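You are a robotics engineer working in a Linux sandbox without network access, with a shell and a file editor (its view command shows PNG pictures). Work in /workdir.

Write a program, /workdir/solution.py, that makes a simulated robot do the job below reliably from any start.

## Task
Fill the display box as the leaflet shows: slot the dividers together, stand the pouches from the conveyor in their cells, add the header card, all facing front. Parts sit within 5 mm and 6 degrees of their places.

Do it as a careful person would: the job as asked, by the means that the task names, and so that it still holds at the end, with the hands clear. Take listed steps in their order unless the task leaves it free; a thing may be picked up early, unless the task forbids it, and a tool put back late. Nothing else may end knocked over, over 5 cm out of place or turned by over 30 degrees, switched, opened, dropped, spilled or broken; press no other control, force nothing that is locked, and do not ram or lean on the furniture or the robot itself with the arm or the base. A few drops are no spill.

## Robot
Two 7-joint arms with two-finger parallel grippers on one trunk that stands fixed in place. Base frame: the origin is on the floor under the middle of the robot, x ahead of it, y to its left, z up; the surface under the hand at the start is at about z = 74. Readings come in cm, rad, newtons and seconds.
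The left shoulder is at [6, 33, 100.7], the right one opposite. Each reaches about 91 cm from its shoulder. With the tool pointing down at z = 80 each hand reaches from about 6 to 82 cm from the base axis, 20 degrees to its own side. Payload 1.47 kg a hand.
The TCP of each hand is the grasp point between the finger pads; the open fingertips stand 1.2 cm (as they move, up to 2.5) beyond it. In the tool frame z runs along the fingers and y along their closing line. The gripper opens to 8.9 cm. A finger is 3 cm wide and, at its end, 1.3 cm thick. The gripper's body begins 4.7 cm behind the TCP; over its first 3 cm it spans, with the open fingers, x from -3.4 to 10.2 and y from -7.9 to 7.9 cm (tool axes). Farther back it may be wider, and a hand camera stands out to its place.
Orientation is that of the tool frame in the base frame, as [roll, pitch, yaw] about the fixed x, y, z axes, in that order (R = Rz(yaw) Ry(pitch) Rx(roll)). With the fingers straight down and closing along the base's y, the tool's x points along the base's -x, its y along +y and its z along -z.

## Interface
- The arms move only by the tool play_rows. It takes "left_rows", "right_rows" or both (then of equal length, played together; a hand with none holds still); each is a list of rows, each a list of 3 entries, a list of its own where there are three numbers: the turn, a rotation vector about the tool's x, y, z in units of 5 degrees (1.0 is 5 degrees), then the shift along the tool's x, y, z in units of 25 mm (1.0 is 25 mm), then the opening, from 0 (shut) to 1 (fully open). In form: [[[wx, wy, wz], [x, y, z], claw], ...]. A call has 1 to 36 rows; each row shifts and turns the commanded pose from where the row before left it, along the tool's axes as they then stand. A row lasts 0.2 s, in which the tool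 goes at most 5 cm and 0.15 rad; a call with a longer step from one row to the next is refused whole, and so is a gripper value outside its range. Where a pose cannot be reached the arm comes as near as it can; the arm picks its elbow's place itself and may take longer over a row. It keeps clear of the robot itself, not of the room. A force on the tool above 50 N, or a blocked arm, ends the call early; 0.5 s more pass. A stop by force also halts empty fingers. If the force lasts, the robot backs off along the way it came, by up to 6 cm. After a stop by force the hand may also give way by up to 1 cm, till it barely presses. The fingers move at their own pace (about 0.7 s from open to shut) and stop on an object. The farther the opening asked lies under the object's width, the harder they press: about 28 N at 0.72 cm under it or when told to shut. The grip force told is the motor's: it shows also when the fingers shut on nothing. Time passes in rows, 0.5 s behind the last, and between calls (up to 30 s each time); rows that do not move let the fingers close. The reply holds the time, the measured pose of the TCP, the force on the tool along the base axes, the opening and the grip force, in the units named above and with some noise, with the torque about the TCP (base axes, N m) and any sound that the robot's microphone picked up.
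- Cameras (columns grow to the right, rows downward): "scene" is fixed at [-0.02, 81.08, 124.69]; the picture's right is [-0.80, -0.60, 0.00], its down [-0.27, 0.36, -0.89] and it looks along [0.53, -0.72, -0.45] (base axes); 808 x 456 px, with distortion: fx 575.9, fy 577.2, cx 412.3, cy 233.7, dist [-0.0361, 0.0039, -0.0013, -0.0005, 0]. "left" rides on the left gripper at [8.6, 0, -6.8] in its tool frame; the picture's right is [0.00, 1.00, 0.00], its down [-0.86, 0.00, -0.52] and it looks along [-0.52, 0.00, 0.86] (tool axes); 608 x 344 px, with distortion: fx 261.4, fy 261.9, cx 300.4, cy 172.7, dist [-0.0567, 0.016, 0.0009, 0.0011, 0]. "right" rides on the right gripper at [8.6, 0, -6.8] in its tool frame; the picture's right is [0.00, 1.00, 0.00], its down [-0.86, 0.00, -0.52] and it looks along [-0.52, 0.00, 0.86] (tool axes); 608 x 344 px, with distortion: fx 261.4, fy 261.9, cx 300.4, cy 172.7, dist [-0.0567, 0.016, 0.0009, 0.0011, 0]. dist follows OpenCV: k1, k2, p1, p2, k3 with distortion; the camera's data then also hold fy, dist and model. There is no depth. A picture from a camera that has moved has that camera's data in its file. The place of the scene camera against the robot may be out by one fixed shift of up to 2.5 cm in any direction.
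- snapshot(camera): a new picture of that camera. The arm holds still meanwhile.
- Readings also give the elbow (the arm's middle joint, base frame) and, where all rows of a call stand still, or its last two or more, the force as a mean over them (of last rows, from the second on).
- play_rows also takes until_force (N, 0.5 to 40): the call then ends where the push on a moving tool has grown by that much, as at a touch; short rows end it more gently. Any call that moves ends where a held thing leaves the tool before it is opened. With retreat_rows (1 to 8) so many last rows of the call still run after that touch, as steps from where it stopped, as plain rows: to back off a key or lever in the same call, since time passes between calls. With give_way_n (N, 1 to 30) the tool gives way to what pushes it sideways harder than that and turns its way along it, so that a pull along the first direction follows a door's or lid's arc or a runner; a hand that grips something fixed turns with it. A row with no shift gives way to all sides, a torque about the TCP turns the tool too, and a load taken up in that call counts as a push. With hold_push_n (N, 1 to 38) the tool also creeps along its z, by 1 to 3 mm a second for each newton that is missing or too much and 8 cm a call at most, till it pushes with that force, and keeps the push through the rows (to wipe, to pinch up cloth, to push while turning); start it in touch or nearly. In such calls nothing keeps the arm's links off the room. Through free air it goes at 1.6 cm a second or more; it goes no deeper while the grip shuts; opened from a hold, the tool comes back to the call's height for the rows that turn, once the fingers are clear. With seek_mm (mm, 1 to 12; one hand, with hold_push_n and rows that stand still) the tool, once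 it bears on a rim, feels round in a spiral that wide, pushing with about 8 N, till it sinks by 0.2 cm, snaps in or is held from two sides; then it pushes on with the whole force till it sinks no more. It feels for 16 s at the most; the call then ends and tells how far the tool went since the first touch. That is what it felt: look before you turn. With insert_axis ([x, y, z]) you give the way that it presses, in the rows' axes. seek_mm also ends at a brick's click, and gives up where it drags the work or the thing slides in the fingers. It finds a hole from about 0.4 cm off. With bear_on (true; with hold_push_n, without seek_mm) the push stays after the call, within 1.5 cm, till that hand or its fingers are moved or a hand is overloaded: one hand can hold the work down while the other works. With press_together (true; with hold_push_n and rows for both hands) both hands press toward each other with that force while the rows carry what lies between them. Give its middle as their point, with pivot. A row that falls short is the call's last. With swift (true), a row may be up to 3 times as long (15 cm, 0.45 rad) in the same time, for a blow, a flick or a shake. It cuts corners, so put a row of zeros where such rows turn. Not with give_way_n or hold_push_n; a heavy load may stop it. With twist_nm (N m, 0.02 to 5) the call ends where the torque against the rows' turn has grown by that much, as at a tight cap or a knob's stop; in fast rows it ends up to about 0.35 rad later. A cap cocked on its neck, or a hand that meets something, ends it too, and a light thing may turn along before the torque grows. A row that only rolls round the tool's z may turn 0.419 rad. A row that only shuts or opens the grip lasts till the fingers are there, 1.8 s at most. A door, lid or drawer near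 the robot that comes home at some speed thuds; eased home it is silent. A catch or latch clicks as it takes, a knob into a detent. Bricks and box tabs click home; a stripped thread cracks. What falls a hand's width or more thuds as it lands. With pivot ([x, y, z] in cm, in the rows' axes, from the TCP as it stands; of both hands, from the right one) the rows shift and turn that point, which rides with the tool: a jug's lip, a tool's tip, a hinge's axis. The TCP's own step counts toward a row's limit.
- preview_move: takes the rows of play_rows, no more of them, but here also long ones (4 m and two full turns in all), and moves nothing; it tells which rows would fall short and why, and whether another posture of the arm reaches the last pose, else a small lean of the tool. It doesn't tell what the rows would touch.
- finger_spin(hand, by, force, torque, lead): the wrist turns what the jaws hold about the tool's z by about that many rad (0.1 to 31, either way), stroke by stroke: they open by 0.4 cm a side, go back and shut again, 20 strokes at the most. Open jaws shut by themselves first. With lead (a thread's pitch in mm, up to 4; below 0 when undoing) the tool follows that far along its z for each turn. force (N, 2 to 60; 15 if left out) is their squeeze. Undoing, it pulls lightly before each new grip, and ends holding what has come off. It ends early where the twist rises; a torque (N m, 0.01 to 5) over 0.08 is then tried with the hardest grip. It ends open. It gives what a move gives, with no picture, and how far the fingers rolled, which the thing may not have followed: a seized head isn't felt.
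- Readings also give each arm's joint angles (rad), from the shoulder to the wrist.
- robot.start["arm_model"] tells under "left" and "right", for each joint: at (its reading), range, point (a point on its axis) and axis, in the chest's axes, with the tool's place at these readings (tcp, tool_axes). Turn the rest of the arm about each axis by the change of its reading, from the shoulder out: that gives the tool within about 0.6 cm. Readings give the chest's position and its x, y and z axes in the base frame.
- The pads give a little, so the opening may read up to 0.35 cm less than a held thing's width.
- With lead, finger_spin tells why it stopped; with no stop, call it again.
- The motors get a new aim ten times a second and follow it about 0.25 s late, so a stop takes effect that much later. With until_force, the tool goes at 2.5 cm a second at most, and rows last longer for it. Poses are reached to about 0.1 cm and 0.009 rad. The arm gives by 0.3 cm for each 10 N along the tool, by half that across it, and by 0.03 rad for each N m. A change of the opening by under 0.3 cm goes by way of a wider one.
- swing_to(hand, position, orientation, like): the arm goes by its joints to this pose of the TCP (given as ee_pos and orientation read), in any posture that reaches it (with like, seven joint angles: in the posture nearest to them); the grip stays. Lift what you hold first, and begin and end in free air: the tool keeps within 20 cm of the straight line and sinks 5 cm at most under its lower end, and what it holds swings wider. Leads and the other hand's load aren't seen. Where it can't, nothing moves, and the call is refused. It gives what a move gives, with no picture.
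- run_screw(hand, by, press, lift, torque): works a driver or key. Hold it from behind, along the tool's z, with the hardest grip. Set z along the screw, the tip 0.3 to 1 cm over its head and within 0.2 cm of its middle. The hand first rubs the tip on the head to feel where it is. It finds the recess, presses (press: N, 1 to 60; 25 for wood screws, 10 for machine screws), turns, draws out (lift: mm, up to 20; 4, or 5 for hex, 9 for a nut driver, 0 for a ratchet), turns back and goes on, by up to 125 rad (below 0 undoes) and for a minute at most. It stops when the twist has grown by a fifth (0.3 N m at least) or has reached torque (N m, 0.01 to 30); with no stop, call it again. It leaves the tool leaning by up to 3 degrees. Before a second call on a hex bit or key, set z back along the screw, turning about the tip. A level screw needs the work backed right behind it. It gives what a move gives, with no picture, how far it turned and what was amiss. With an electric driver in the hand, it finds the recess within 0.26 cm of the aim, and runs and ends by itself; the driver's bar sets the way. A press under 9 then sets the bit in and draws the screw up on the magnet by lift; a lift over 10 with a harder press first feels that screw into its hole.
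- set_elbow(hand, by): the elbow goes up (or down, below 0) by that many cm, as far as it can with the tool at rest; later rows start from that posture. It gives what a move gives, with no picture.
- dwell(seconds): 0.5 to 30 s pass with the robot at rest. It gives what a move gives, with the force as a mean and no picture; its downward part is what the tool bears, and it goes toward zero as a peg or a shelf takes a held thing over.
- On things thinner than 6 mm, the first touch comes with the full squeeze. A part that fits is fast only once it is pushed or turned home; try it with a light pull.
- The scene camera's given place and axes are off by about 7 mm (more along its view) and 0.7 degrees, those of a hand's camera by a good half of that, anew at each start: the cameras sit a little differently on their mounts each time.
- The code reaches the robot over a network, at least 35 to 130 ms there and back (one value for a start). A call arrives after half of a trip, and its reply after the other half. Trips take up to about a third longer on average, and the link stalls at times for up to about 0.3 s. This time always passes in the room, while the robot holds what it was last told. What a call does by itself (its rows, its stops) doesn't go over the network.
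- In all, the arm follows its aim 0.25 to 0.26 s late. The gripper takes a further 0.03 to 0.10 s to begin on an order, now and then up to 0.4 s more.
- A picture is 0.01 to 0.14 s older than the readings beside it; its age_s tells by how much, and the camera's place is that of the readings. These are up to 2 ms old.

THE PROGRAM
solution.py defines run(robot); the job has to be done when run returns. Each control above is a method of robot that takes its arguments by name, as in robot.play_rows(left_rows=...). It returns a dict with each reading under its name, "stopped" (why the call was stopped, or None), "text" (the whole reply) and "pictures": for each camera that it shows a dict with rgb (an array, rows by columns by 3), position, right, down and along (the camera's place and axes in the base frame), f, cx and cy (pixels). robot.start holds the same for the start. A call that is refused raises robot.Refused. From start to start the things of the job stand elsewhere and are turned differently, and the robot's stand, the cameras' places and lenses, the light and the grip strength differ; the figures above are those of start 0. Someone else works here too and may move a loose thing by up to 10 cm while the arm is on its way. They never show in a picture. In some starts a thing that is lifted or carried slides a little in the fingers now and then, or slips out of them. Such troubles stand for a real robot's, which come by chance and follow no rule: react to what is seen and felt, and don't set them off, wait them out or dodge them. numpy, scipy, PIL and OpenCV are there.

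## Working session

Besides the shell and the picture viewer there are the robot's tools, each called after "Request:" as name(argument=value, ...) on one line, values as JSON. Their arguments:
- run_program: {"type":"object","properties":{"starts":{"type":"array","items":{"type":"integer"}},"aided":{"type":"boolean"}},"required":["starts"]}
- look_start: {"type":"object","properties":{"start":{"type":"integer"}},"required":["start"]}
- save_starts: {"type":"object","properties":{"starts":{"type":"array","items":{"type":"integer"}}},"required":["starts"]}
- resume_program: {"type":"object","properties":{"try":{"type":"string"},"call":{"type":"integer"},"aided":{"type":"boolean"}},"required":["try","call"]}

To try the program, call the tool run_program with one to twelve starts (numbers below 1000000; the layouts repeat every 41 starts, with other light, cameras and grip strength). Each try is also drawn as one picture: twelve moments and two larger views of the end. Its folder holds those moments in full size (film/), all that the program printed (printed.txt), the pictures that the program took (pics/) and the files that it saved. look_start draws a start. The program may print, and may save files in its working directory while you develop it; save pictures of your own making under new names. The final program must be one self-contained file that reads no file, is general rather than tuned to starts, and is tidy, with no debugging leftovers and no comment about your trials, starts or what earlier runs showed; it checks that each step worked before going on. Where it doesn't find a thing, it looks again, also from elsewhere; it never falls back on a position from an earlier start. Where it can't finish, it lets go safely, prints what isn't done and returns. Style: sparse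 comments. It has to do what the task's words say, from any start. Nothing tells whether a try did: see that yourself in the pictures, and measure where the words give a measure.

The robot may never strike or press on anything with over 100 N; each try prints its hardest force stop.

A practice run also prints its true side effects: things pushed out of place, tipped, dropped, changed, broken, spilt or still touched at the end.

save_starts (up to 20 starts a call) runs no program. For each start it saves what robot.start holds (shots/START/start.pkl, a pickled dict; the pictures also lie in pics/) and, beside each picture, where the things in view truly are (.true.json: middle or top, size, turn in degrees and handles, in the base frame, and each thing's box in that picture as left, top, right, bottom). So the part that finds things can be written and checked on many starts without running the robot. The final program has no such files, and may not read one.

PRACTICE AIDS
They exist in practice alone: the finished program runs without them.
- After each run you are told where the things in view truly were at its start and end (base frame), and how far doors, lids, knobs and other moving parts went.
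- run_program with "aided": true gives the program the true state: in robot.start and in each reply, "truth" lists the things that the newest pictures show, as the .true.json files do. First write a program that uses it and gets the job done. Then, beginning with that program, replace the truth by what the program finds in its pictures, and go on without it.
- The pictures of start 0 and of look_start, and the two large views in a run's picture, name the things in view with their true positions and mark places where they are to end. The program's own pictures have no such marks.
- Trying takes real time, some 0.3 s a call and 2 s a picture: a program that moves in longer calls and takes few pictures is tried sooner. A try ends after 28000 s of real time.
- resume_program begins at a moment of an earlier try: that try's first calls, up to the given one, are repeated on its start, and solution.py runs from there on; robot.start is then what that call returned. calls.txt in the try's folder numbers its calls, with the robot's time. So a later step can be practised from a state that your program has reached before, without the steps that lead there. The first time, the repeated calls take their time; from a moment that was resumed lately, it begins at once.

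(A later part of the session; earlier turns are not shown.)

```bash
cd /workdir && cat src/b_things.py; cat src/e_plan.py
```

```text
# Parts have their thickness along x (the front looks along -x), their width along y and their top along z.
# The box's frame stands on the table under the middle of its cells.
COLOURS = ("card",) + FLAVOURS
FLOOR, RIM, BACK_TOP, BACK_FACE = 0.35, 5.95, 7.3, 7.7
BELT_TOP, BELT_MIDDLE, RACK_FLOOR, RACK_TOP, TABLE_EDGE = 6.0, 18.0, 0.8, 2.7, -13.2
ROW_PITCH, COLUMN_PITCH = 4.7, 7.9
CLEARINGS = np.array([(3, -41), (-9, -18), (-9, 19), (8, 53)])
# How far a pose may be off along and about a thing's own axes.
STANDING = np.array([1.0, 1.0, 0.004, 0.02, 0.02, 12.0])
RACKED = np.array([0.6, 0.6, 0.004, 0.02, 0.6, 2.0])
LEANING = np.array([0.6, 0.6, 0.004, 0.02, 3.0, 2.0])
ANYHOW = np.array([0.6, 0.6, 0.6, 6.0, 6.0, 6.0])


class Thing:
    """A rigid thing: blocks bound it and core lies within it.

    patches are convex areas of one colour, marks sample its skin, rim a card's edges.
    """

    def __init__(self, kind, blocks, colours=(), patches=(), marks=None, hull=None, rim=None, core=None):
        self.kind, self.blocks, self.colours, self.patches, self.rim = kind, blocks, colours, patches, rim
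        self.core = core or blocks
        self.name = kind if kind != "pouch" else colours[0] + " pouch"
        self.hull = blocks.corners().reshape(-1, 3) if hull is None else hull
        self.half = np.abs(self.hull).max(0)
        self.radius = np.linalg.norm(self.half) + 0.5
        if marks is not None:
            self.point, self.normal, self.area = marks[:, :3], marks[:, 3:6], marks[:, 6]
            self.colour, self.chance = marks[:, 7].astype(int), marks[:, 8]
        self.p, self.R = None, EYE3
        self.play = {"pouch": STANDING, "header card": LEANING}.get(kind, RACKED)
        self.home, self.place, self.doubt = None, None, None
        self.pushes, self.missed_at = [], np.zeros(3)
        self.done = self.fallen = self.caught = False

    def world(self, points):
        return points @ self.R.T + self.p

    def local(self, points):
        return (points - self.p) @ self.R

    def solid(self):
        return self.blocks.placed(self.p, self.R)

    def foot(self):
        """The height of the lowest point over the table."""
        return self.world(self.hull)[:, 2].min() - TABLE


def flat_marks(span, normal, colour, step, chance=0.95):
    ends = np.reshape(span, (3, 2)).astype(float)
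    size = ends[:, 1] - ends[:, 0]
    counts = np.maximum(np.round(size / step), 1).astype(int)
    points = ends[:, 0] + (np.array(list(np.ndindex(*counts))) + 0.5) / counts * size
    area = np.prod(size[size > 0]) / len(points)
    return np.array([[*p, *normal, area, COLOURS.index(colour), chance] for p in points])


def rim_marks(*edges):
    """From (y0, z0, y1, z1) of edges that have the card on their left: rows of point, direction, outward normal, length."""
    rows = []
    for (y0, z0, y1, z1), x in itertools.product(edges, (-0.15, 0.15)):
        a, b = np.array([x, y0, z0]), np.array([x, y1, z1])
        length = np.linalg.norm(b - a)
        n, along = int(length ** 0.8) + 2, (b - a) / length
        rows += [[*(a + (b - a) * (k + 0.5) / n), *along, 0, along[2], -along[1], length / n] for k in range(n)]
    return np.array(rows)


def make_box():
    guides = [(x0, x1, 11.7 * s, 12.5 * s, FLOOR, 5.5) for x0, x1 in ((-6.9, -2.7), (-2, 2), (2.7, 6.9)) for s in (-1, 1)]
    blocks = Blocks.spanning(
        (-7.2, -6.9, -12.8, 12.8, 0, RIM), (BACK_FACE, 8, -12.8, 12.8, 0, BACK_TOP), (6.9, 7.2, -12.8, 12.8, 0, 5.2),
        (-7.2, 8, -12.8, -12.5, 0, RIM), (-7.2, 8, 12.5, 12.8, 0, RIM), (-6.9, 6.9, -11.7, 11.7, 0, FLOOR), *guides)
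    patches = [("card", cuboid(-7.2, 8, -12.8, 12.8, 0, RIM), None),
               ("card", cuboid(BACK_FACE, 8, -12.8, 12.8, 0, BACK_TOP), None)]
    marks = [flat_marks((-7.2, 8, -12.8, 12.8, RIM, RIM), UP, "card", 2.2)]
    marks += [flat_marks((-7.2, 8, y, y, 0, RIM), (0, np.sign(y), 0), "card", 3) for y in (-12.8, 12.8)]
    marks += [flat_marks((-7.2, -7.2, y - 4.2, y + 4.2, 0, RIM), (-1, 0, 0), c, 3, 0.4)
              for y, c in zip((8.5, 0, -8.5), FLAVOURS)]
    return Thing("box", blocks, ("card",), patches, np.vstack(marks))


def make_divider(kind):
    half, slot, side = (12.35, COLUMN_PITCH / 2, 1) if kind == "long divider" else (6.75, ROW_PITCH / 2, -1)
    span = (-0.15, 0.15, -half, half, -2.75, 2.75)
    marks = [flat_marks((x, x) + span[2:], (np.sign(x), 0, 0), "card", half / 9) for x in span[:2]]
    marks += [flat_marks(span[:4] + (z, z), (0, 0, np.sign(z)), "card", 2, 0.7) for z in span[4:]]
    end, edges = half - 0.55, [(slot - 0.75, 2.75, 0.75 - slot, 2.75)]
    edges += [(-end, -2.75, end, -2.75), (half, -2.2, half, 2.2), (-half, 2.2, -half, -2.2)]
    edges += [(end, 2.75, slot + 0.75, 2.75), (-slot - 0.75, 2.75, -end, 2.75)]
    edges += [edge for y in (-slot, slot) for edge in ((y + 0.25, 2.2, y + 0.25, 0), (y - 0.25, 0, y - 0.25, 2.2))]
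    return Thing(kind, Blocks.spanning(span), ("card",), [("card", cuboid(*span), None)], np.vstack(marks),
                 rim=rim_marks(*side * np.array(edges)))


def make_header():
    span, front = (-0.15, 0.15, -12.3, 12.3, -9, 9), np.array([-1.0, 0, 0])
    bands = [(c, (-0.15, -0.15, y - 4.1, y + 4.1, -3.4, 5.28)) for y, c in zip((8.2, 0, -8.2), FLAVOURS)]
    patches = [(c, cuboid(*s), front) for c, s in bands] + [("card", cuboid(*span), -front)]
    marks = [flat_marks(s, front, c, 1.6, 0.9) for c, s in bands]
    marks.append(flat_marks((0.15, 0.15) + span[2:], -front, "card", 2.5))
    rim = rim_marks((-12, -9, 12, -9), (12.3, -8.5, 12.3, 8.5), (12, 9, -12, 9), (-12.3, 8.5, -12.3, -8.5))
    return Thing("header card", Blocks.spanning(span), COLOURS, patches, np.vstack(marks), rim=rim)


def pouch_skin(side, across, z):
    """A point of the front (side -1) or back (1); across runs from -1 to 1."""
    bulge = np.interp(z, [-5.5, -3.5, -1.5, 0.5, 2.5, 4.25], [1.73, 1.65, 1.5, 1.12, 0.45, 0.03])
    return np.array([side * bulge * (1 - across ** 2) ** 0.72, across * min(3.28 + 0.054 * z, 3.5), z])


def make_pouch(flavour):
    body = np.array([pouch_skin(s, a, z) for s in (-1, 1) for a in np.sin(np.linspace(-1, 1, 13) * np.pi / 2)
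                     for z in (-5.5, -3.5, -1.5, 0.5, 2.5, 4.25)])
    marks = []
    for side, a, z in itertools.product((-1, 1), np.linspace(-6 / 7, 6 / 7, 7), np.linspace(-4.95, 4.95, 10)):
        p = pouch_skin(side, a, z)
        n = side * np.cross(pouch_skin(side, a + 0.14, z) - pouch_skin(side, a - 0.14, z),
                            pouch_skin(side, a, z + 0.55) - pouch_skin(side, a, z - 0.55))
        if side < 0:
            blank = np.hypot(p[1] / 1.7, (z + 0.5) / 1.45) < 1
            chance = 0.65 if abs(p[1]) < 2.3 and (1.2 < z < 3.6 or -4.2 < z < -2.2) else 0.92
        else:
            blank, chance = abs(p[1]) < 2.45 and -4 < z < 3.4, 0.92
        marks.append([*p, *unit(n), np.linalg.norm(n), COLOURS.index(flavour), 0.04 if blank or z > 4.25 else chance])
    marks += [[*pouch_skin(s, a, -5.5) * [0.5, 1, 1], 0, 0, -1, 2.3, COLOURS.index(flavour), 0.6]
              for s in (-1, 1) for a in (-0.55, 0, 0.55)]
    blocks = Blocks.spanning((-1.7, 1.7, -2, 2, -5.5, 0), (-1.1, 1.1, -3.3, 3.3, -5.5, 2.5), (-0.45, 0.45, -3.5, 3.5, 2.5, 5.5))
    hull = np.vstack([body, cuboid(0, 0, -3.5, 3.5, 5.5, 5.5)])
    core = Blocks.spanning((-1.45, 1.45, -1.1, 1.1, -5.5, -1.5), (-0.7, 0.7, -2.4, 2.4, -5.5, 1), (-0.1, 0.1, -3.1, 3.1, -5.5, 5.5))
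    return Thing("pouch", blocks, (flavour,), [(flavour, body, None)], np.array(marks), hull, core=core)


def make_part(kind, flavour=FLAVOURS[0]):
    return make_pouch(flavour) if kind == "pouch" else make_header() if kind == "header card" else make_divider(kind)


def make_fixtures():
    """The bench, the leaflet on its stand and the box's printed front, in the frame of the box between its stops."""
    stops = [(x - 2.15, x + 2.15, y - 2.2, y + 2.2, 0, 1.2) for x in (-6.35, 7.2) for y in (-12.15, 12.15)]
    racks = [(-7.3, 7.3, 24, 37, 0, RACK_FLOOR), (-5, 5, -33, -21, 0, RACK_FLOOR)]
    racks += [(x + 0.25 * s, x + 1.25 * s, y - 6.1, y + 6.1, 0, RACK_TOP)
              for x, y in ((-5.5, 30.5), (0, 30.5), (5.5, 30.5), (-3, -27), (3, -27)) for s in (-1, 1)]
    conveyor = [(12.75, 23.2, -66, 48, 2.4, 5.6), (13.4, 22.5, -66, 48, 2.4, BELT_TOP)]
    conveyor += [(12.1, 23.8, y - 2.2, y + 2.2, 0, 2.7) for y in (-49, 39)]
    bench = Blocks.spanning((TABLE_EDGE, 90, -150, 150, -8, 0), *conveyor, *racks, *stops)
    sheet = Blocks.spanning((-1.5, 3, -23, 23, -17, 17)).placed([40.4, -5, 22.3], turn("y", 35))
    stand = Blocks.spanning((28.5, 50, -28, 18, 0, 10))
    panel = Blocks.spanning((-7.2, -7.1, -12.8, 12.8, 0, RIM - 0.3))
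    return [Thing("bench", bench), Thing("leaflet", Blocks.joined([sheet, stand]), COLOURS), Thing("front panel", panel, FLAVOURS)]


def finger_tip(opening):
    """How far the fingertips stand beyond the TCP."""
    return 2.5 - 1.3 * (opening / FULL_OPEN) ** 2.5


def finger_blocks(opening):
    y, tip = opening / 2, finger_tip(opening)
    return Blocks.spanning(*[span for s in (-1, 1) for span in ((-1.5, 1.5, s * y, s * (y + 1.3), tip - 4.2, tip),
                                                                (-1.9, 1.9, s * y, s * (y + 2.8), -4.7, tip - 3.8))])


def wrist_blocks(opening):
    wide = max(5.1, opening / 2 + 3.45)
    return Blocks.spanning((-3.4, 3.4, -wide, wide, -8, -4.7), (-5.6, 5.6, -5.1, 5.1, -30, -8), (3.4, 10.6, -2.6, 2.6, -11, -4.9))


def hand_blocks(opening):
    return Blocks.joined([finger_blocks(opening), wrist_blocks(opening)])
MARGIN = 1.3


def clearance(blocks, poses, obstacles):
    poses = np.reshape(poses, (-1, 6))
    return blocks.room(poses[:, :3], attitude(poses), obstacles)


class Router:
    """Free ways for the hand's blocks from start to end. toll(points) makes some places dearer."""

    def __init__(self, arm, start, end, blocks, obstacles, toll=None):
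        self.arm, self.ends, self.blocks, self.obstacles = arm, np.array([start, end]), blocks, obstacles
        self.room = clearance(blocks, self.ends, obstacles)
        self.strain = max(0, arm.strain(self.ends).max() + 0.3)
        self.toll = toll or (lambda points: np.ones(points.shape[:-1]))
        self.grace = 0

    def allows(self, poses, gaps):
        """Within the grace distance of an end that is itself tight, the way may be as tight."""
        away = np.linalg.norm(poses[..., None, :3] - self.ends[:, :3], axis=-1)
        needed = self.room - 0.1 + np.clip(0.3 - self.room, 0, 0.3 * away) + 0.2 * np.maximum(away - self.grace, 0)
        ok = gaps >= np.minimum(needed.min(-1), MARGIN)
        if ok.any():
            ok[ok] = self.arm.strain(poses[ok]) <= self.strain
        return ok

    def is_free(self, a, b):
        poses = between(a, b, 1.2, 5)
        return self.allows(poses, clearance(self.blocks, poses, self.obstacles)).all()

    def free_points(self, ticks, angles):
        points = lattice(ticks)
        gaps = self.blocks.placed(np.zeros(3), attitude(angles)).gap_field(self.obstacles, ticks)
        return self.allows(np.concatenate([points, np.broadcast_to(angles, points.shape)], -1), gaps)

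    def cheapest(self, spare):
        """Through a grid: at the first attitude, then turning on the spot, then at the last one."""
        low, high = self.ends[:, :3].min(0) - [spare + 4, spare, 0], self.ends[:, :3].max(0) + [spare / 2, spare, spare + 4]
        ticks = [np.union1d(np.arange(low[k] + 0.01, high[k], 1.7), self.ends[:, k]) for k in range(3)]
        points = lattice(ticks)
        free = np.array([self.free_points(ticks, end[3:]) for end in self.ends])
        nodes = np.full(free.shape, -1)
        nodes[free] = np.arange(free.sum())
        poses = np.concatenate([np.c_[points[f], np.tile(end[3:], (f.sum(), 1))] for f, end in zip(free, self.ends)])
        turning = free[:, ::2, ::2, ::2].all(0)
        for pose in between(np.r_[0, 0, 0, self.ends[0, 3:]], np.r_[0, 0, 0, self.ends[1, 3:]], 1, 15)[:-1]:
            turning &= self.free_points([t[::2] for t in ticks], pose[3:])
        links = [nodes[:, ::2, ::2, ::2][:, turning]]
        for step in list(itertools.product((-1, 0, 1), repeat=3))[:13]:
            pair = np.array([nodes[(..., *(slice(max(s * d, 0), min(s * d, 0) or None) for d in step))] for s in (1, -1)])
            links.append(pair[:, (pair >= 0).all(0)])
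        a, b = np.concatenate(links, 1)
        costs = np.linalg.norm(poses[a, :3] - poses[b, :3], axis=1) * self.toll(poses[:, :3])[a] + 1e-3
        first, node = (nodes[(e, *(np.searchsorted(ticks[k], self.ends[e, k]) for k in range(3)))] for e in (0, 1))
        before = dijkstra(coo_matrix((costs, (a, b)), (len(poses),) * 2), False, first, return_predecessors=True)[1]
        path = []
        while node >= 0:
            path.insert(0, node)
            node = before[node]
        return poses[path] if path[:1] == [first] else None

    def price(self, poses):
        return np.linalg.norm(np.diff(poses[:, :3], axis=0), axis=1) @ self.toll(poses[1:, :3])

    def plain(self):
        level = [raised(end, self.ends[:, 2].max() + 0.8 - end[2]) for end in self.ends]
        for self.grace, way in itertools.product((2.5, 9), (self.ends, [self.ends[0], *level, self.ends[1]])):
            if all(map(self.is_free, way, way[1:])):
                return list(way[1:])
        return None

    def corners(self, thrifty=False):
        """The way as a few straight legs, or None. A thrifty way minds the toll even where a plain one is free."""
        return self.winding() or self.plain() if thrifty else self.plain() or self.winding()

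    def winding(self):
        for self.grace, spare in ((2.5, 9), (9, 9), (9, 22)):
            path = self.cheapest(spare)
            if path is not None:
                break
        else:
            return None
        corners, i = [], 0
        while i < len(path) - 1:
            i = next((j for j in range(len(path) - 1, i + 1, -1)
                      if self.price(np.vstack([path[i], between(path[i], path[j], 1.7, 360)])) < 1.1 * self.price(path[i:j + 1]) + 1
                      and self.is_free(path[i], path[j])), i + 1)
            corners.append(path[i])
        return corners


def viewpoints(arm, partner, thing, distances, obstacles, screens, unlike, rng):
    """Poses from which the arm's camera shows the thing well, and not as the pictures in unlike do: (merit, pose)."""
    n = 700
    R = attitude(np.c_[rng.uniform(0, 360, n), rng.uniform(-28, 30, n), np.zeros(n)])
    sight = unit(np.c_[np.full(n, -0.35), rng.uniform(-0.7, 0.7, n), np.ones(n)]) * rng.uniform(*distances, (n, 1))
    poses = arm.poses(thing.p - (R @ (arm.camera + sight)[..., None])[..., 0], R)
    poses = poses[(arm.strain(poses) < -0.5) & (arm.posture(poses)[0] < 40)]
    if len(poses):
        poses = poses[clearance(hand_blocks(FULL_OPEN), poses, obstacles) > MARGIN + 0.3]
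    if not len(poses):
        return []
    R = attitude(poses)
    eyes = poses[:, :3] + R @ arm.camera
    k = rng.permutation(len(thing.point))[:48]
    rays = thing.world(thing.point[k]) - eyes[:, None]
    distance, rays = np.linalg.norm(rays, axis=2), unit(rays)
    q = rays @ R
    framed = (q[..., 0] < -0.02 * q[..., 2]) & (q[..., 0] > -0.78 * q[..., 2]) & (np.abs(q[..., 1]) < q[..., 2] - 0.4 * q[..., 0])
    shown = framed & (screens.hit(eyes[:, None], rays) > distance - 0.9)
    size = shown * thing.area[k] * np.maximum(-(rays * (thing.normal[k] @ thing.R.T)).sum(2), 0) / distance
    merit = np.log(size.sum(1) + 1e-3) + 4 * framed.mean(1) - 0.15 * np.maximum(arm.strain(poses) + 3, 0)
    merit -= 0.01 * np.linalg.norm(poses[:, :3] - arm.aim[:3], axis=1) + 0.002 * np.abs(poses[:, 3:] - arm.aim[3:]).sum(1)
    wrists = backed(poses, arm.hand_length)[:, 1] - backed(partner.aim, partner.hand_length)[1]
    merit -= 0.2 * np.maximum(12 - arm.side * wrists, 0) * bool(partner.load)
    for picture in unlike:
        merit -= 2 * np.exp(-(1 - unit(eyes - thing.p) @ unit(picture.frame()[0] - thing.p)) / 0.15)
    return [(merit[k], poses[k]) for k in np.argsort(-merit)[:5]]


class Grasps:
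    """Ways to grip a part, from rows of (the tool's pose in the part's frame as it comes, the same once it holds, cost).

    width: what the fingers then hold. openings: those to come with. plunge: how much deeper to go, till the fingertips touch.
    """

    def __init__(self, rows, width, openings, plunge=0.0):
        self.p, self.R, self.held_p, self.held_R, self.cost = map(np.array, zip(*((*a, *b, cost) for a, b, cost in rows)))
        self.width, self.openings, self.plunge = width, openings, plunge

    def __getitem__(self, k):
        some = copy.copy(self)
        some.p, some.R, some.held_p, some.held_R, some.cost = (a[k] for a in (self.p, self.R, self.held_p, self.held_R, self.cost))
        return some

    def frames(self, p, R):
        return p + (R @ self.p[..., None])[..., 0], R @ self.R

    def poses(self, arm, p, R):
        return arm.poses(*self.frames(p, R))

    def opening(self, p, R, obstacles, margin=0.2):
        """For each, the widest opening with which the hand can come to the part there; 0 if there is none."""
        p, R = self.frames(p, R)
        widest = np.zeros(len(p))
        left = np.flatnonzero(hand_blocks(self.width).room(p, R, obstacles) > margin - 0.18)
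        for width in sorted(self.openings, reverse=True):
            k = left[widest[left] == 0]
            for back in (0, 2, 4):
                k = k[hand_blocks(width).room(p[k] - back * R[k, :, 2], R[k], obstacles) > margin]
            widest[k] = width
        return widest


def pinch(point, inward, tilt, yaw, depth, skew=0):
    """The tool's pose with its fingers on both faces, that deep over the edge at point, as it comes and once it holds.

    inward is an angle from down. Fingers that come askew to the faces swing the part into line as they lift it.
    """
    edge = turn("x", inward)
    half = (depth - np.sin(np.radians(abs(tilt)))) / 2
    frames = [edge @ turn("y", angle) @ attitude([yaw, tilt, 0]) for angle in (skew, 0)]
    return [(point - edge @ UP * half + R[:, 2] * (half / np.cos(np.radians(tilt)) - finger_tip(0)), R) for R in frames]


@functools.lru_cache(None)
def top_pinches(kind):
    """The grasps with which a part goes into its place."""
    pouch, half = kind == "pouch", make_part(kind).half
    sides = (0, -1.7, 1.7) if pouch else np.arange(-2, 3) * ROW_PITCH
    rows = [(*pinch(np.array([0, y, half[2]]), 0, tilt, yaw, depth), 0.05 * abs(tilt) + 2 * bool(y) + 0.1 * abs(y) + 3 - depth)
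            for y, tilt, yaw, depth in itertools.product(sides, range(-35, 36, 5), (90, 270), (1.55,) if pouch else (3.2, 1.9))
            if abs(y) < half[1] - 1.5]
    return Grasps(rows, 0.3, (3.5, 2.2) if pouch else (2.0, 1.4))


def edge_pinches(thing, skew, depths, openings):
    """The fingers on both faces: anywhere round a card's edge, or on a pouch's seal."""
    _, y, z = thing.half
    if thing.kind == "pouch":
        spots = [((0, s * y, z + 0.1), -90 * s) for s in (-1, 1)] + [((0, s * (y - 0.6), z), 0) for s in (-1, 1)]
    else:
        spots = [((0, u, s * z), 90 - 90 * s) for s in (-1, 1) for u in np.linspace(0.8 - y, y - 0.8, int(1.6 * y))]
        spots += [((0, s * y, v), -90 * s) for s in (-1, 1) for v in np.linspace(0.8 - z, z - 0.8, int(z))]
    tilts = range(-30, 31, 15) if skew else range(-60, 61, 15)
    rows = [(*pinch(np.array(point), inward, tilt, yaw, depth, angle), 0.03 * abs(tilt) + 0.1 * np.linalg.norm(point) + 3 - depth + skew / 15)
            for (point, inward), tilt, yaw, depth, angle in itertools.product(spots, tilts, (90, 270), depths, {skew, -skew})]
    return Grasps(rows, 0.3, openings)


def clamps(width, closing, spots, depths, openings, plunge=0.0):
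    """The fingers on two opposite sides of a part that is that wide along its closing axis, from all round."""
    base = {"x": turn("z", 90), "y": EYE3, "z": turn("x", 90)}[closing]
    rows = []
    for spot, depth, flip, angle in itertools.product(spots, depths, (0, 180), range(0, 360, 15)):
        R = base @ turn("y", angle) @ turn("z", flip)
        pose = spot + R[:, 2] * (depth - finger_tip(width)), R
        if not plunge or abs(R[0, 2]) > (0.99 if depth < 0.5 else 0.7):
            rows.append((pose, pose, 3 - depth + 0.1 * np.linalg.norm(spot)))
    return Grasps(rows, width, openings, plunge)


@functools.lru_cache(None)
def rescue_grasps(kind):
    """Sets of grasps for a part that has fallen."""
    thing = make_part(kind)
    if kind == "pouch":
        sets = [edge_pinches(thing, 0, (1.7,), (3.5, 2.2, 1.4)), edge_pinches(thing, 25, (1.7,), (3.5, 2.4)),
                edge_pinches(thing, 45, (1.9, 1.2), (3.5, 2.6)),
                clamps(4.7, "y", [z * UP for z in (-3, -1, 1)], (0.5, 0.9, 1.8), (FULL_OPEN, 7.8)),
                clamps(3.2, "x", [-3.2 * UP], (0.4, 1.5), (5.5, 4.4))]
    else:
        sets = [edge_pinches(thing, 0, (3, 1.7, 0.55), (3.5, 2.2, 1.4)), edge_pinches(thing, 17, (2,), (3.5, 2.0)),
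                edge_pinches(thing, 32, (2,), (3.5, 2.5)), edge_pinches(thing, 47, (2.4,), (4.2, 3.3))]
    if "divider" in kind:
        spots = [y * EYE3[1] for y in np.linspace(1 - thing.half[1], thing.half[1] - 1, 11)]
        sets.append(clamps(2 * thing.half[2], "z", spots, (-0.35, 0.3, 1.2), (6.8, 6.2), 0.8))
    return [grasps[wrist_blocks(grasps.width).room(grasps.p, grasps.R, thing.blocks) > 0.3] for grasps in sets]
```

```bash
cd /workdir && cat src/d_arm.py; grep -n "def \|^class " src/a_shape.py; cat dev/clean.py; cat dev/t30.py; cat dev/res.sh
```

```text
# A pose is [x, y, z, yaw, tilt, lean]: fingers down, turned by yaw, tilted about the closing line, leant across it.
def attitude(poses):
    poses = np.asarray(poses, float)
    angles = np.stack([poses[..., -3], -poses[..., -1], 180 + poses[..., -2]], -1)
    return Rot.from_euler("ZXY", angles.reshape(-1, 3), degrees=True).as_matrix().reshape(angles.shape + (3,))


def raised(pose, height):
    return pose + [0, 0, height, 0, 0, 0]


def backed(pose, distance):
    return np.concatenate([pose[..., :3] - attitude(pose)[..., 2] * distance, pose[..., 3:]], -1)


def between(a, b, step, spin):
    """Poses from a, not included, to b."""
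    n = int(max(1, np.ceil(np.linalg.norm(b[:3] - a[:3]) / step), np.ceil(np.abs(b[3:] - a[3:]).sum() / spin)))
    return a + (b - a) * np.arange(1, n + 1)[:, None] / n


class Arm:
    def __init__(self, robot, name):
        self.robot, self.name, self.last = robot, name, robot.start
        self.side = 1 if name == "left" else -1
        self.opening, self.mount = FULL_OPEN, np.zeros(6)
        self.load, self.hold, self.held_width, self.release = None, None, 0, FULL_OPEN
        model = robot.start["arm_model"][name]
        shoulder, elbow, wrist = (np.array(model["point"][k]) for k in (0, 3, 5))
        hand, along = model["tcp"] - wrist, unit(np.array(model["tool_axes"][2]))
        self.shoulder = shoulder + robot.start["chest position"]
        self.upper, self.fore = np.linalg.norm(elbow - shoulder), np.linalg.norm(wrist - elbow)
        self.crank = np.arccos(abs(unit(wrist - elbow) @ model["axis"][4]))
        self.hand_length, self.hand_offset = hand @ along, np.linalg.norm(np.cross(hand, along))
        p, R = self.frame()
        self.camera = (robot.start["pictures"][name]["position"] - p) @ R
        self.rest = np.array([36, self.side * 56, 110, 180 + self.side * 30, 0, 0], float)
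        self.aim_here()

    def read(self, key):
        return np.array(self.last[f"{self.name}_{key}"], float)

    def roll(self):
        return self.side * np.degrees(self.read("joint angles")[6])

    def frame(self):
        return self.read("ee_pos"), Rot.from_euler("xyz", self.read("orientation")).as_matrix()

    def bearing(self, p):
        return np.degrees(np.arctan2(p[..., 1] - self.shoulder[1], p[..., 0] - self.shoulder[0]))

    def poses(self, p, R, near=None):
        """As poses, with the yaw that the wrist's range allows, or the one nearest to near."""
        yaw, tilt, lean = np.degrees([np.arctan2(-R[..., 0, 1], R[..., 1, 1]), np.arctan2(R[..., 2, 0], -R[..., 2, 2]),
                                      -np.arcsin(np.clip(R[..., 2, 1], -1, 1))])
        near = self.bearing(p) + 180 if near is None else near
        return np.concatenate([p, np.stack([near + wrap(yaw - near), tilt, lean], -1)], -1)

    def measured(self):
        return self.poses(*self.frame(), self.aim[3])

    def aim_here(self):
        self.aim = self.poses(*self.frame())
        self.aim[3] += 360 * np.round((self.roll() - self.posture(self.aim)[1]) / 360)

    def posture(self, poses):
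        """With the elbow up: the reach left over, the wrist's roll and its bend."""
        def dot(a, b):
            return (a * b).sum(-1, keepdims=True)

        R = attitude(poses)
        x, z = R[..., 0], R[..., 2]
        forearm = base = poses[..., :3] - self.hand_length * z - self.shoulder
        for _ in range(3):
            out = unit(forearm - z * dot(forearm, z))
            line = base - self.hand_offset * out
            span, line = np.sqrt(dot(line, line)), unit(line)
            cosine = (span ** 2 + self.fore ** 2 - self.upper ** 2) / (2 * span * self.fore)
            dip = np.arccos(np.clip(cosine, -1, 1)) + self.crank
            forearm = np.cos(dip) * line - np.sin(dip) * unit(UP - line * line[..., 2:])
        roll = np.degrees(np.arctan2(dot(np.cross(x, out), z), dot(x, out)))[..., 0]
        level = poses[..., 3] - 180 - self.bearing(poses)
        bend = np.degrees(np.arccos(np.clip(dot(forearm, z), -1, 1)))[..., 0]
        return self.upper + self.fore - span[..., 0], level + wrap(roll - level), bend

    def strain(self, poses):
        """Below 0 where the arm can take the pose; below -3 where it does so with ease."""
        spare, roll, bend = self.posture(poses)
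        ahead = np.minimum(poses[..., 0], backed(poses, self.hand_length)[..., 0] + 6)
        return np.max([1.5 - spare, spare - 47.5, 22.5 - ahead, (np.abs(roll) - 160) / 6, (15 - bend) / 4, (bend - 150) / 6], axis=0)

    def effort(self, poses, rise=3):
        """How hard the arm finds it to work at these poses and to draw back or up from them; inf where it can't."""
        strain = self.strain(np.array([poses, backed(poses, 4), raised(poses, rise)]))
        down = -attitude(poses)[..., 2, 2]
        return np.where((strain.max(0) < 0) & (down > 0.25), 0.5 * np.maximum(strain + 3, 0).sum(0) + 2 * (1 - down), np.inf)

    def play(self, poses, **options):
        """One call. Steers by what was measured; false if it was stopped or fell short."""
        rows = []
        for a, b in zip([self.aim, *poses], poses):
            R = attitude(a)
            rows.append([(Rot.from_matrix(R.T @ attitude(b)).as_rotvec(degrees=True) / 5).tolist(),
                         ((b - a)[:3] @ R / 2.5).tolist(), self.opening / FULL_OPEN])
        self.last = self.robot.play_rows(**{f"{self.name}_rows": rows}, **options)
        off = self.measured() - poses[-1]
        off[3] = wrap(off[3])
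        arrived = not self.last["stopped"] and np.abs(off[:3]).max() < 0.9 and np.abs(off[3:]).max() < 2.5
        if arrived:
            self.aim = poses[-1] + 0.6 * off
        else:
            self.aim_here()
        return arrived

    def move(self, *goals, step=4.0, spin=8.0, **options):
        """Along straight legs, with still rows at each corner."""
        poses = [pose for a, b in zip([self.aim, *goals], goals) for pose in (*between(a, b, step, spin), b, b)][:-2]
        return all(self.play(poses[i:i + 36], **options) and not self.has_lost() for i in range(0, len(poses), 36))

    def settle(self, goal, within=0.08):
        for _ in range(3):
            off = np.abs(self.measured() - goal)
            if off[:3].max() < within and off[3:].max() < within * 4:
                break
            self.move(goal)

    def is_wound(self):
        """Whether the shoulder has drifted into a twisted posture that cramps the arm."""
        return abs(self.read("joint angles")[2]) > 1.2

    def unwind(self):
        like = np.radians([-self.side * self.bearing(self.aim), -17, 0, 115, 0, 86, self.side * self.posture(self.aim)[1]])
        with contextlib.suppress(self.robot.Refused):
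            self.last = self.robot.swing_to(hand=self.name, position=self.read("ee_pos").tolist(),
                                            orientation=self.read("orientation").tolist(), like=like.tolist())
        self.aim_here()

    def grip(self, opening):
        self.opening = opening
        self.play([self.aim])
        return float(self.read("width"))

    def is_pinching(self):
        return self.held_width < 0.8

    def has_lost(self):
        return self.load is not None and (self.read("width") < max(0.1, self.held_width - 1.5)
                                          or "left the tool" in str(self.last["stopped"]))

    def solid(self):
        p, R = self.frame()
        wrist, elbow = p - self.hand_length * R[:, 2], self.read("elbow")
        axes = np.linalg.svd([elbow - wrist])[2].T
        forearm = Blocks.spanning((-self.fore / 2 - 6, self.fore / 2 + 6, -7, 7, -7, 7)).placed((wrist + elbow) / 2, axes)
        return Blocks.joined([hand_blocks(float(self.read("width"))).placed(p, R), forearm])
23:def turn(axis, degrees):
27:def spun(vector):
31:def wrap(degrees):
35:def unit(v):
39:def angle_between(Ra, Rb):
43:def tipped(R, line):
48:def lattice(ticks):
52:class Blocks:
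55:    def __init__(self, centre, half, axes):
59:    def spanning(*spans):
65:    def joined(sets):
69:    def placed(self, p, R):
76:    def swollen(self, by):
79:    def corners(self):
82:    def edges(self):
87:    def reach(self):
90:    def separators(self, other, i, j):
98:    def gaps(self, other, far=2.0):
107:    def room(self, p, R, other):
111:    def gap_field(self, other, ticks, far=2.0):
125:    def hit(self, origin, rays, swell=0.15):
134:def cuboid(*span):
# rebuilds the believed state of a clean try from its pictures
exec(open('/workdir/dev/lib.py').read())
def desc(j,p,R): return f"{j.box.local(p).round(2)} y{wrap(np.degrees(np.arctan2(R[1,1],R[0,1]))-180):.0f} t{np.degrees(np.arccos(np.clip(R[2,2],-1,1))):.0f} n{R[:,0].round(2)}"
class Try:
    def __init__(s,name):
        s.name=name; s.dir=f'/workdir/runs/{name}'; n=int(name.split('start')[1]); s.files=[f for f in sorted(glob.glob(s.dir+'/pics/*t.png'),key=lambda f:int(f.split('/')[-1].split('_')[0])) if '/000_' not in f]
        s.no=[int(f.split('/')[-1].split('_')[0]) for f in s.files]; s.calls=[int(l.split()[0]) for l in open(s.dir+'/calls.txt') if 'snapshot' in l]
        class R_: start=pickle.load(open(f'/workdir/shots/{n}/start.pkl','rb'))
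        s.j=j=Job(R_); f=f'{s.dir}/state.pkl'; s.W=W=[j.box]+j.cards+j.pouches
        if not os.path.exists(f):
            it=iter(s.no); j.snap=lambda a,t=None: s.pic(next(it)); j.travel=lambda a,g: True; j.survey(); del j.snap,j.travel
            pickle.dump(([(t.p,t.R) for t in W],[a.mount for a in j.arms]),open(f,'wb'))
        P,M=pickle.load(open(f,'rb'))
        for t,q in zip(W,P): t.p,t.R=q
        for a,m in zip(j.arms,M): a.mount[:]=m; a.aim=a.rest.copy()
        for x in j.fixtures: x.p,x.R=j.box.p,j.box.R
        j.unsurveyed=Blocks.spanning(); s.order=j.assign(); j.grips=1; j.arm=j.arms[0]
    def upto(s,k):
        for t in s.order[:k]: t.p,t.R=s.j.goals(t)[0]; t.done=True
        return s.order[k]
    def pic(s,no,opening=8.9):
        f=s.files[s.no.index(no)]; shot={k:np.array(v) if isinstance(v,list) else v for k,v in json.load(open(f[:-4]+'.json')).items()}; shot['rgb']=cv2.imread(f)[:,:,::-1].copy()
        return pic_of(shot,s.j.arms['right' in f.split('/')[-1]].mount,opening)
def show_plan(j,t,r): print('  plan',r and (r.put.__name__,float(round(r.cost,1)), r.arm.name, r.grasp.width, r.grasp.poses(r.arm, t.p, t.R)[3:].round(), r.grasp.p))
def plan_on(j,t,steps=4):
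    r=j.direct_plan(t,0) or j.relay_plan(t,0); show_plan(j,t,r); print('  grasps',[len(j.first_grasps(t,a,0)) for a in j.arms])
    for step in range(steps):
        if r: break
        t0=time.time(); S=j.shoves(t,0)
        for c,a,f,l,there in S: print('   shove %.1f'%c,a.name,j.box.local(f[:3]).round(1),f[3:].round(),(l-f)[:2].round(1),'->',desc(j,*there),'%.0fs'%(time.time()-t0))
        if not S: break
        t.p,t.R=S[0][-1]; r=j.direct_plan(t,0) or j.relay_plan(t,0); show_plan(j,t,r)
def wire(P,t,scale=1):
    im=cv2.resize(np.clip(P.image[:,:,::-1],0,255).astype(np.uint8),None,fx=scale,fy=scale,interpolation=cv2.INTER_CUBIC)
    for u in P.project(t.world(t.rim[:,:3] if t.rim is not None else t.hull)): cv2.circle(im,tuple(((u+.5)*scale).astype(int).tolist()),1,(0,255,0),-1)
    return im
exec(open('/workdir/dev/clean.py').read())
T=Try(sys.argv[1]); j=T.j; t=T.upto(int(sys.argv[2])); ks=list(map(int,sys.argv[3].split(','))); P=[T.pic(k) for k in ks]; print(t.name,desc(j,t.p,t.R),'calls',[T.calls[T.no.index(k)] for k in ks])
last=(j.box.world(np.array(eval(sys.argv[4]),float)),t.R)
r=j.search(t,P,last)
for s,p,R in r[:3]: print('  %.0f'%s,desc(j,p,R))
_,t.p,t.R=r[0]; ok=j.pin_down(t,P,last[1]); print(ok,desc(j,t.p,t.R),'room %.2f'%t.blocks.room(t.p,t.R,j.surroundings(t))[0], agreement(t,P,j.others(t))); pickle.dump((t.p,t.R),open(f'{T.dir}/fallen.pkl','wb'))
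cv2.imwrite(f'/tmp/w{sys.argv[1][-4:]}.png',np.hstack([wire(p,t) for p in P[:2]])); plan_on(j,t)
#!/bin/bash
# res.sh try k where upto [python]
echo "_S['resume'] = ('$1', $2, $3, $4)" > /tmp/rescfg.py; echo "$5" >> /tmp/rescfg.py; /workdir/build.sh dev/hook.py dev/resume.py /tmp/rescfg.py
```

```bash
cd /workdir && cat dev/inject.py dev/cfg.py; cat dev/hook.py; cat dev/t31.py; cat dev/log.sh; sed -n 52,135p src/a_shape.py
```

```text
# ---- practice only: let go on purpose during a carry ----
_CFG = dict(chance=0.5, only=None, salt=0, times=(2.0, 5.8), kinds='lsph')
_I = dict(rng=None, at=None, tried=set())
_carry = Job.carry
def _carry2(j, arm, goal):
    if _I['rng'] is None: _I['rng'] = np.random.default_rng([int(abs(v) * 100) for v in j.robot.start['left_ee_pos']] + [_CFG['salt']])
    if id(arm.load) not in _I['tried'] and arm.load.kind[0] in _CFG['kinds']:
        _I['tried'].add(id(arm.load))
        if _I['rng'].random() < _CFG['chance']: _I['at'] = _S['gt'] + _I['rng'].uniform(*_CFG['times'])
    r = _carry(j, arm, goal); _I['at'] = None
    return r
Job.carry = _carry2
def _rows(s, **kw):
    f = _Spy.__getattr__(s, 'play_rows'); key = [k for k in kw if k.endswith('_rows')][0]; rows = kw[key]
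    if _I['at'] is not None and _I['at'] < s.t + .2 * len(rows) + .5:
        i = int(np.clip((_I['at'] - s.t) / .2 - 1, 0, min(30, len(rows) - 1))); _I['at'] = None; _log('DROP on purpose')
        f(**{key: rows[:i] + [[w, v, .13] for w, v, c in rows[i:i + 2]] + [[[0] * 3, [0] * 3, .13]] * 3})
        return dict(f(**{key: [[[0] * 3, [0] * 3, 0]]}), stopped='the held thing left the tool')
    return f(**kw)
_Spy.play_rows = _rows
_fit = Job.fit
def _fit2(j, t):
    try: _fit(j, t); _log('FITTED', _cmp(t))
    except Stuck as e:
        _log('STUCK', e, _cmp(t))
        for a in j.arms:
            if a.load: j.put_aside(a)
        raise
Job.fit = _fit2
_assign = Job.assign
Job.assign = lambda j: [t for k, t in enumerate(_assign(j)) if _CFG['only'] is None or k in _CFG['only']]
_CFG.update(chance=.6, only=None, salt=5, times=(2.8, 6.2), kinds='ph'); _S['limit'] = 1100; _S['shoves'] = 1


# ---- development logging ----
import pickle, time as _time, traceback
np.set_printoptions(precision=2, suppress=True, linewidth=200)
class _Spy:
    def __init__(s, robot):
        s.r = robot; s.start = robot.start; s.Refused = robot.Refused; s.truth = []; s.t = 0; s.n = 0; s.np = 0; s.hooks = []
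        s.note(robot.start)
    def note(s, r):
        s.truth = r.get('truth', s.truth); s.t = r.get('time', s.t)
    def __getattr__(s, k):
        def f(**kw):
            if s.n > _S.get('limit', 1500): raise RuntimeError('call limit')
            r = getattr(s.r, k)(**kw); s.n += 1; s.note(r)
            for u in s.truth:
                if u['name'] == 'display box':
                    b = np.r_[u['centre'], u['yaw'] / 4, u['tilt'] / 4]; b0 = _S.setdefault('box0', b)
                    if np.abs(b - b0).max() > .45 and s.np != _S.get('boxp'): _S['box0'] = b; _S['boxp'] = s.np; _log('BOX MOVED', (b - b0).round(1))
            ex = [x for x in r['text'].split('\n') if x.startswith('heard')]
            if ex: _log('HEARD', ex)
            if k == 'snapshot':
                c = kw['camera']; shot = dict(r['pictures'][c]); rgb = shot.pop('rgb'); s.np += 1
                j = _S['job']; a = j.arms[c == 'right']
                cv2.imwrite(f'p{s.np:03d}.png', rgb[:, :, ::-1])
                pickle.dump(dict(shot=shot, truth=r.get('truth'), hand=c, mount=a.mount.copy(), frame=a.frame(), width=float(a.read('width')), call=s.n,
                                 other=j.arms[c == 'left'].solid().__dict__, things=[(t.name, t.p, t.R) for t in [j.box] + j.cards + j.pouches]), open(f'p{s.np:03d}.pkl', 'wb'))
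            if k == 'set_elbow': _log('elbow', kw, r[kw['hand'] + '_elbow'])
            return r
        return f
_S = {}
def _log(*a):
    r = _S['robot']; print(f'{r.t:6.1f} c{r.n} p{r.np}', *a)
_NAMES = {'long divider': 'long', 'short divider': 'short', 'header card': 'header', 'pouch': 'mini pouch', 'box': 'display box'}
def _true(t):
    c = [u for u in _S['robot'].truth if _NAMES[t.kind] in u['name']]
    if t.p is None or not c: return None
    p = t.p + ([.4, 0, 3.7] if t.kind == 'box' else 0)
    return min(c, key=lambda u: np.linalg.norm(p - u['centre'])), p
def _cmp(t):
    if t.p is None: return f'{t.name} None'
    yaw = np.degrees(np.arctan2(t.R[1, 1], t.R[0, 1])) - 180; tilt = np.degrees(np.arccos(np.clip(t.R[2, 2], -1, 1)))
    b = _S['job'].box
    s = f'{t.name} at {b.local(t.p).round(1) if t is not b else t.p} y{wrap(yaw):.0f} t{tilt:.0f}'
    r = _true(t)
    if r: u, p = r; s += f" ERR {p - u['centre']} dy{wrap(yaw - u['yaw']):.0f} T{u['tilt']}"
    return s
def _wrap(cls, name, after):
    f = getattr(cls, name)
    def g(self, *a, **k):
        t0 = _time.process_time(); r = f(self, *a, **k); s = after(self, r, *a, **k)
        if s is not None: _log(name, s, f'[{_time.process_time() - t0:.1f}s]')
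        return r
    setattr(cls, name, g)
def _play(a, r, poses, **k):
    j = np.degrees(a.read('joint angles')); sp, ro, be = a.posture(a.aim)
    if not r and 'left the tool' not in str(a.last['stopped']) and not ('until_force' in k and a.last['stopped']) or (abs(a.roll() - ro) > 25 and abs(a.roll()) > 140):
        return f"{a.name} {'ok' if r else 'FAIL'} {a.last['stopped']} want {poses[-1]} off {a.measured() - poses[-1]} spare {sp:.1f} roll {a.roll():.0f}/{ro:.0f} bend {j[5]:.0f}/{be:.0f}"
_wrap(Arm, 'play', _play)
_wrap(Workplace, 'fit_box', lambda j, r, P, s, *x, **k: f"{r:.2f} {_cmp(j.box)} yaw {np.degrees(np.arctan2(j.box.R[1,0],j.box.R[0,0])):.2f}" + (f" {j.arms[0].mount} {j.arms[1].mount} doubt {j.box.doubt}" if 'mounts' in k else '') if len(P) > 1 or r < .65 else None)
_wrap(Arm, 'unwind', lambda a, r: f"{a.name} {a.read('joint angles')}")
_wrap(Evidence, 'climb', lambda e, r, p, *a, **k: f'crease score {r[2].max():.0f} views {len(e.views)}' if len(p) == 3 and e.creased else None)

_wrap(Workplace, 'find_delivered', lambda j, r, t, P: _cmp(t))
_wrap(Workplace, 'confirm', lambda j, r, t, P, *a: None if r else f'NO {_cmp(t)} {np.round(agreement(t, P, j.others(t)), 2)}')
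_wrap(Workplace, 'locate', lambda j, r, t, *a: f'{_cmp(t)} doubt {t.doubt[[0,1,4,5]]}')
def _odd(t):
    b = _S['job'].box; o = []
    for u in _S['robot'].truth:
        q = b.local(np.array(u['centre']))
        if _NAMES[t.kind] in u['name'] and (u['tilt'] > 4 or not any(v is not t and v.p is not None and np.linalg.norm(v.p - u['centre']) < 1 for v in _S['job'].cards + _S['job'].pouches)): o.append(f"{q.round(1)} y{u['yaw']:.0f} T{u['tilt']}")
    return o
_wrap(Workplace, 'search', lambda j, r, t, *a: ' | '.join(f'{s:.0f} {j.box.local(p).round(1)} t{np.degrees(np.arccos(R[2,2])):.0f}' for s, p, R in r[:2]) + f' TRUE {_odd(t)}')
_wrap(Workplace, 'has_stayed', lambda j, r, t, P: None if r else f'NO {_cmp(t)} {np.round(agreement(t, [P], j.others(t)), 2)}')
_wrap(Workplace, 'pin_down', lambda j, r, t, *a: f'{r} {_cmp(t)}')
_wrap(Workplace, 'travel', lambda j, r, a, g: None if r else f'NO {a.name} {a.aim} -> {g}')
_wrap(Workplace, 'look', lambda j, r, t, *a: None if r else f'NO {t.name}')
_wrap(Job, 'relay_plan', lambda j, r, t, *w: f'{r and (round(r.cost,1), r.arm.name, r.grasp.width, round(angle_between(r.grasp.R, r.grasp.held_R)), j.box.local(r.goal[0]).round())}'.replace('array','').replace('np.float64',''))
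_wrap(Job, 'put_aside', lambda j, r, a: f'{j.box.local(a.aim[:3])}')
_wrap(Job, 'shove', lambda j, r, t, w: f'{r} {_cmp(t)}')
_move = Arm.move
def _move2(a, *g, **k):
    r = _move(a, *g, **k)
    if a.opening == 0 and not a.load and _S.get('shoves') and k.get('step') == .5 and k.get('until_force') in (7, 15): _log('  stroke', r, str(a.last['stopped'])[:18], 'at', _S['job'].box.local(a.measured()[:3]), a.measured()[3:].round(), 'want', _S['job'].box.local(g[-1][:3]), 'F', a.read('wrist_force'))
    return r
Arm.move = _move2
_wrap(Job, 'check_hold', lambda j, r, a: f'{a.load and _cmp(a.load)}')
_wrap(Job, 'recheck_pouches', lambda j, r, P: ' '.join(_cmp(t).split('ERR')[-1] for t in P))
_wrap(Job, 'take', lambda j, r, t, P, p: f"{r} {p.arm.name} {p.arm.aim[3:].round()} {_cmp(t)} w{p.arm.read('width')} {[t.name for t in j.strayed] or ''}")
def _held(j, a):
    j.follow_load(a); return f"{_cmp(a.load)} w{a.read('width')}"
_wrap(Job, 'carry', lambda j, r, a, g: f'{r} {_held(j, a)}')
_wrap(Job, 'lower', lambda j, r, a, *x: f"{r - x[0][-1][2] - .55:.2f} F{a.read('wrist_force')} " + (_held(j, a) if a.load else ''))
_wrap(Arm, 'grip', lambda a, r, w: (_S.update(gt=_S['robot'].t, gp=a.aim.copy()) if w == 0 else None))
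def _slip(a, r):
    if r and _S.get('said') != _S['gt']:
        _S['said'] = _S['gt']; return f"SLIP {a.load.name} after {_S['robot'].t - _S['gt']:.1f} s, moved {(a.measured() - _S['gp'])[:3]}"
_wrap(Arm, 'has_lost', _slip)
_wrap(Router, 'corners', lambda r, c, *_: f'{[_S["job"].box.local(p[:3]).round().tolist() for p in [r.ends[0]] + c]}'.replace('.0', '') if c and r.arm.load and _S.get('routes') else None if c else f'NONE {r.ends} {r.room} {r.strain}')
_Job_init = Job.__init__
def _init(self, robot):
    _S['job'] = self; _Job_init(self, robot)
Job.__init__ = _init
_run = run
def run(robot):
    _S['robot'] = _Spy(robot)
    try:
        _run(_S['robot'])
    except Exception:
        traceback.print_exc(file=__import__('sys').stdout)
    _log('END cpu', round(_time.process_time()))
    print(' ' * 2500)
exec(open('/workdir/dev/clean.py').read())
T=Try('042_start3008'); j=T.j; t=T.upto(2); P=[T.pic(k) for k in (173,175)]; print('box',j.box.p,yaw_of(j.box.R))
E=Evidence(t,P,j.others(t),j.plausibility(t,2)); n=3000; rng=j.rng
R=Rot.random(n,rng).as_matrix(); p=np.array([54.4,11.5,80.1])+rng.normal(size=(n,3))*.2
for s,p,R in E.search([(p,R)],lambda p:np.linalg.norm(p-[54.4,11.5,80.1],axis=1)<2,[1,1,1,14,14,14],rng,[24,4]): print('%.0f'%s,desc(j,p,R),E.prior(p[None],R[None]))
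_,t.p,t.R=E.search([(p[None],R[None])],lambda p:np.ones(len(p),bool),[1,1,1,14,14,14],rng,[1])[0]
w=[cv2.cvtColor(np.clip(100+60*c[2].max(0).astype(np.float32),0,255).astype(np.uint8),cv2.COLOR_GRAY2BGR) for c in E.creased]
cv2.imwrite('/tmp/m.png',np.vstack([np.hstack([draw(p,[j.box],j.others(),1) for p in P]),np.hstack(w)]))
for k in (123,126,131,149,151,173,175,188):
    b=j.box.p,j.box.R; s=refine(j.box,[T.pic(k)],j.others(j.box)[3:],[.5,.5,.002,.002,.002,2]); print(k,'%.2f'%s,j.box.p-b[0],'%.2f'%yaw_of(j.box.R)); j.box.p,j.box.R=b
#!/bin/bash
# log.sh run: the lines that tell of drops and recovery
for r in /workdir/runs/$1*; do echo "== $(basename $r)"; grep -v '^ *$' $r/printed.txt | grep -v " lower \| carry \| locate \|take True.* w0\.[23][0-9]* *\[\|find_delivered\| elbow \|fit_box\|DROP on${X:+\|$X}" | sed 's/doubt.*\] \[/[/; s/ \[[0-9.]*s\]$//; s/  */ /g; s/ divider at//; s/ pouch at//; s/^ *[0-9.]* c[0-9]* //; s/\[ /[/g' | cut -c1-${W:-170} | tail -${N:-45}; done
class Blocks:
    """A set of oriented boxes."""

    def __init__(self, centre, half, axes):
        self.centre, self.half, self.axes = centre, half, axes

    @staticmethod
    def spanning(*spans):
        """From (x0, x1, y0, y1, z0, z1) tuples."""
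        s = np.array(spans, float).reshape(-1, 3, 2)
        return Blocks(s.mean(2), np.abs(s[..., 1] - s[..., 0]) / 2, np.tile(EYE3, (len(s), 1, 1)))

    @staticmethod
    def joined(sets):
        sets = list(sets) + [Blocks.spanning()]
        return Blocks(*(np.concatenate([getattr(s, k) for s in sets]) for k in ("centre", "half", "axes")))

    def placed(self, p, R):
        """At one pose, or copied to each of a stack of poses."""
        p, R = np.reshape(p, (-1, 1, 3)), np.reshape(R, (-1, 1, 3, 3))
        centre = p + (R @ self.centre[..., None])[..., 0]
        axes = np.broadcast_to(R @ self.axes, centre.shape + (3,))
        return Blocks(centre.reshape(-1, 3), np.tile(self.half, (len(centre), 1)), axes.reshape(-1, 3, 3))

    def swollen(self, by):
        return Blocks(self.centre, self.half + by, self.axes)

    def corners(self):
        return self.centre[:, None] + (SIGNS * self.half[:, None]) @ self.axes.transpose(0, 2, 1)

    def edges(self):
        """The ends of all edges."""
        pairs = [(a, a + b) for a in range(8) for b in (1, 2, 4) if not a & b]
        return self.corners()[:, pairs].reshape(-1, 2, 3)

    def reach(self):
        return (np.abs(self.axes) @ self.half[..., None])[..., 0]

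    def separators(self, other, i, j):
        """For these pairs of boxes, the lines that may part them and their joint half length along each."""
        A, B = self.axes[i].transpose(0, 2, 1), other.axes[j].transpose(0, 2, 1)
        crossed = np.cross(A[:, :, None], B[:, None]).reshape(-1, 9, 3)
        lines = np.concatenate([A, B, crossed / (np.linalg.norm(crossed, axis=2, keepdims=True) + 1e-9)], 1)
        spans = np.abs(lines @ self.axes[i]) @ self.half[i][..., None] + np.abs(lines @ other.axes[j]) @ other.half[j][..., None]
        return lines, np.where(np.abs(lines).sum(2) > 0.9, spans[..., 0], np.inf)

    def gaps(self, other, far=2.0):
        """For each box, a lower bound of its distance to the other set."""
        i, j = np.nonzero((np.abs(self.centre[:, None] - other.centre) - self.reach()[:, None] - other.reach()).max(2) < far)
        lines, spans = self.separators(other, i, j)
        gap = np.abs(lines @ (self.centre[i] - other.centre[j])[..., None])[..., 0] - spans
        out = np.full(len(self.centre), far)
        np.minimum.at(out, i, gap.max(1, initial=-np.inf))
        return out

    def room(self, p, R, other):
        """The least gap with this set at each of a stack of poses."""
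        return self.placed(p, R).gaps(other).reshape(-1, len(self.centre)).min(1)

    def gap_field(self, other, ticks, far=2.0):
        """The least gap with this set shifted to each point of a grid."""
        i, j = np.indices((len(self.centre), len(other.centre))).reshape(2, -1)
        middles, reaches = other.centre[j] - self.centre[i], self.reach()[i] + other.reach()[j] + far
        bounds = np.array([np.searchsorted(ticks[k], [middles[:, k] - reaches[:, k], middles[:, k] + reaches[:, k]]) for k in range(3)])
        near = (bounds[:, 0] < bounds[:, 1]).all(0)
        points = lattice(ticks)
        out = np.full(points.shape[:3], far)
        for lines, spans, middle, ends in zip(*self.separators(other, i[near], j[near]), middles[near], bounds.transpose(2, 0, 1)[near]):
            window = tuple(slice(*end) for end in ends)
            gap = (np.abs(lines @ (points[window] - middle).reshape(-1, 3).T) - spans[:, None]).max(0)
            out[window] = np.minimum(out[window], gap.reshape(out[window].shape))
        return out

    def hit(self, origin, rays, swell=0.15):
        """How far along each ray the first box begins; inf where all are missed."""
        o = np.einsum("...ki,kij->...kj", origin[..., None, :] - self.centre, self.axes)
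        d = (rays @ np.hstack([*self.axes, np.zeros((3, 0))])).reshape(rays.shape[:-1] + self.half.shape) + 1e-9
        middle, depth = -o / d, (self.half + swell) / np.abs(d)
        near, far = (middle - depth).max(-1), (middle + depth).min(-1)
        return np.where((near <= far) & (far > 0), np.maximum(near, 0), np.inf).min(-1, initial=np.inf)


def cuboid(*span):
    return Blocks.spanning(span).corners()[0]
```

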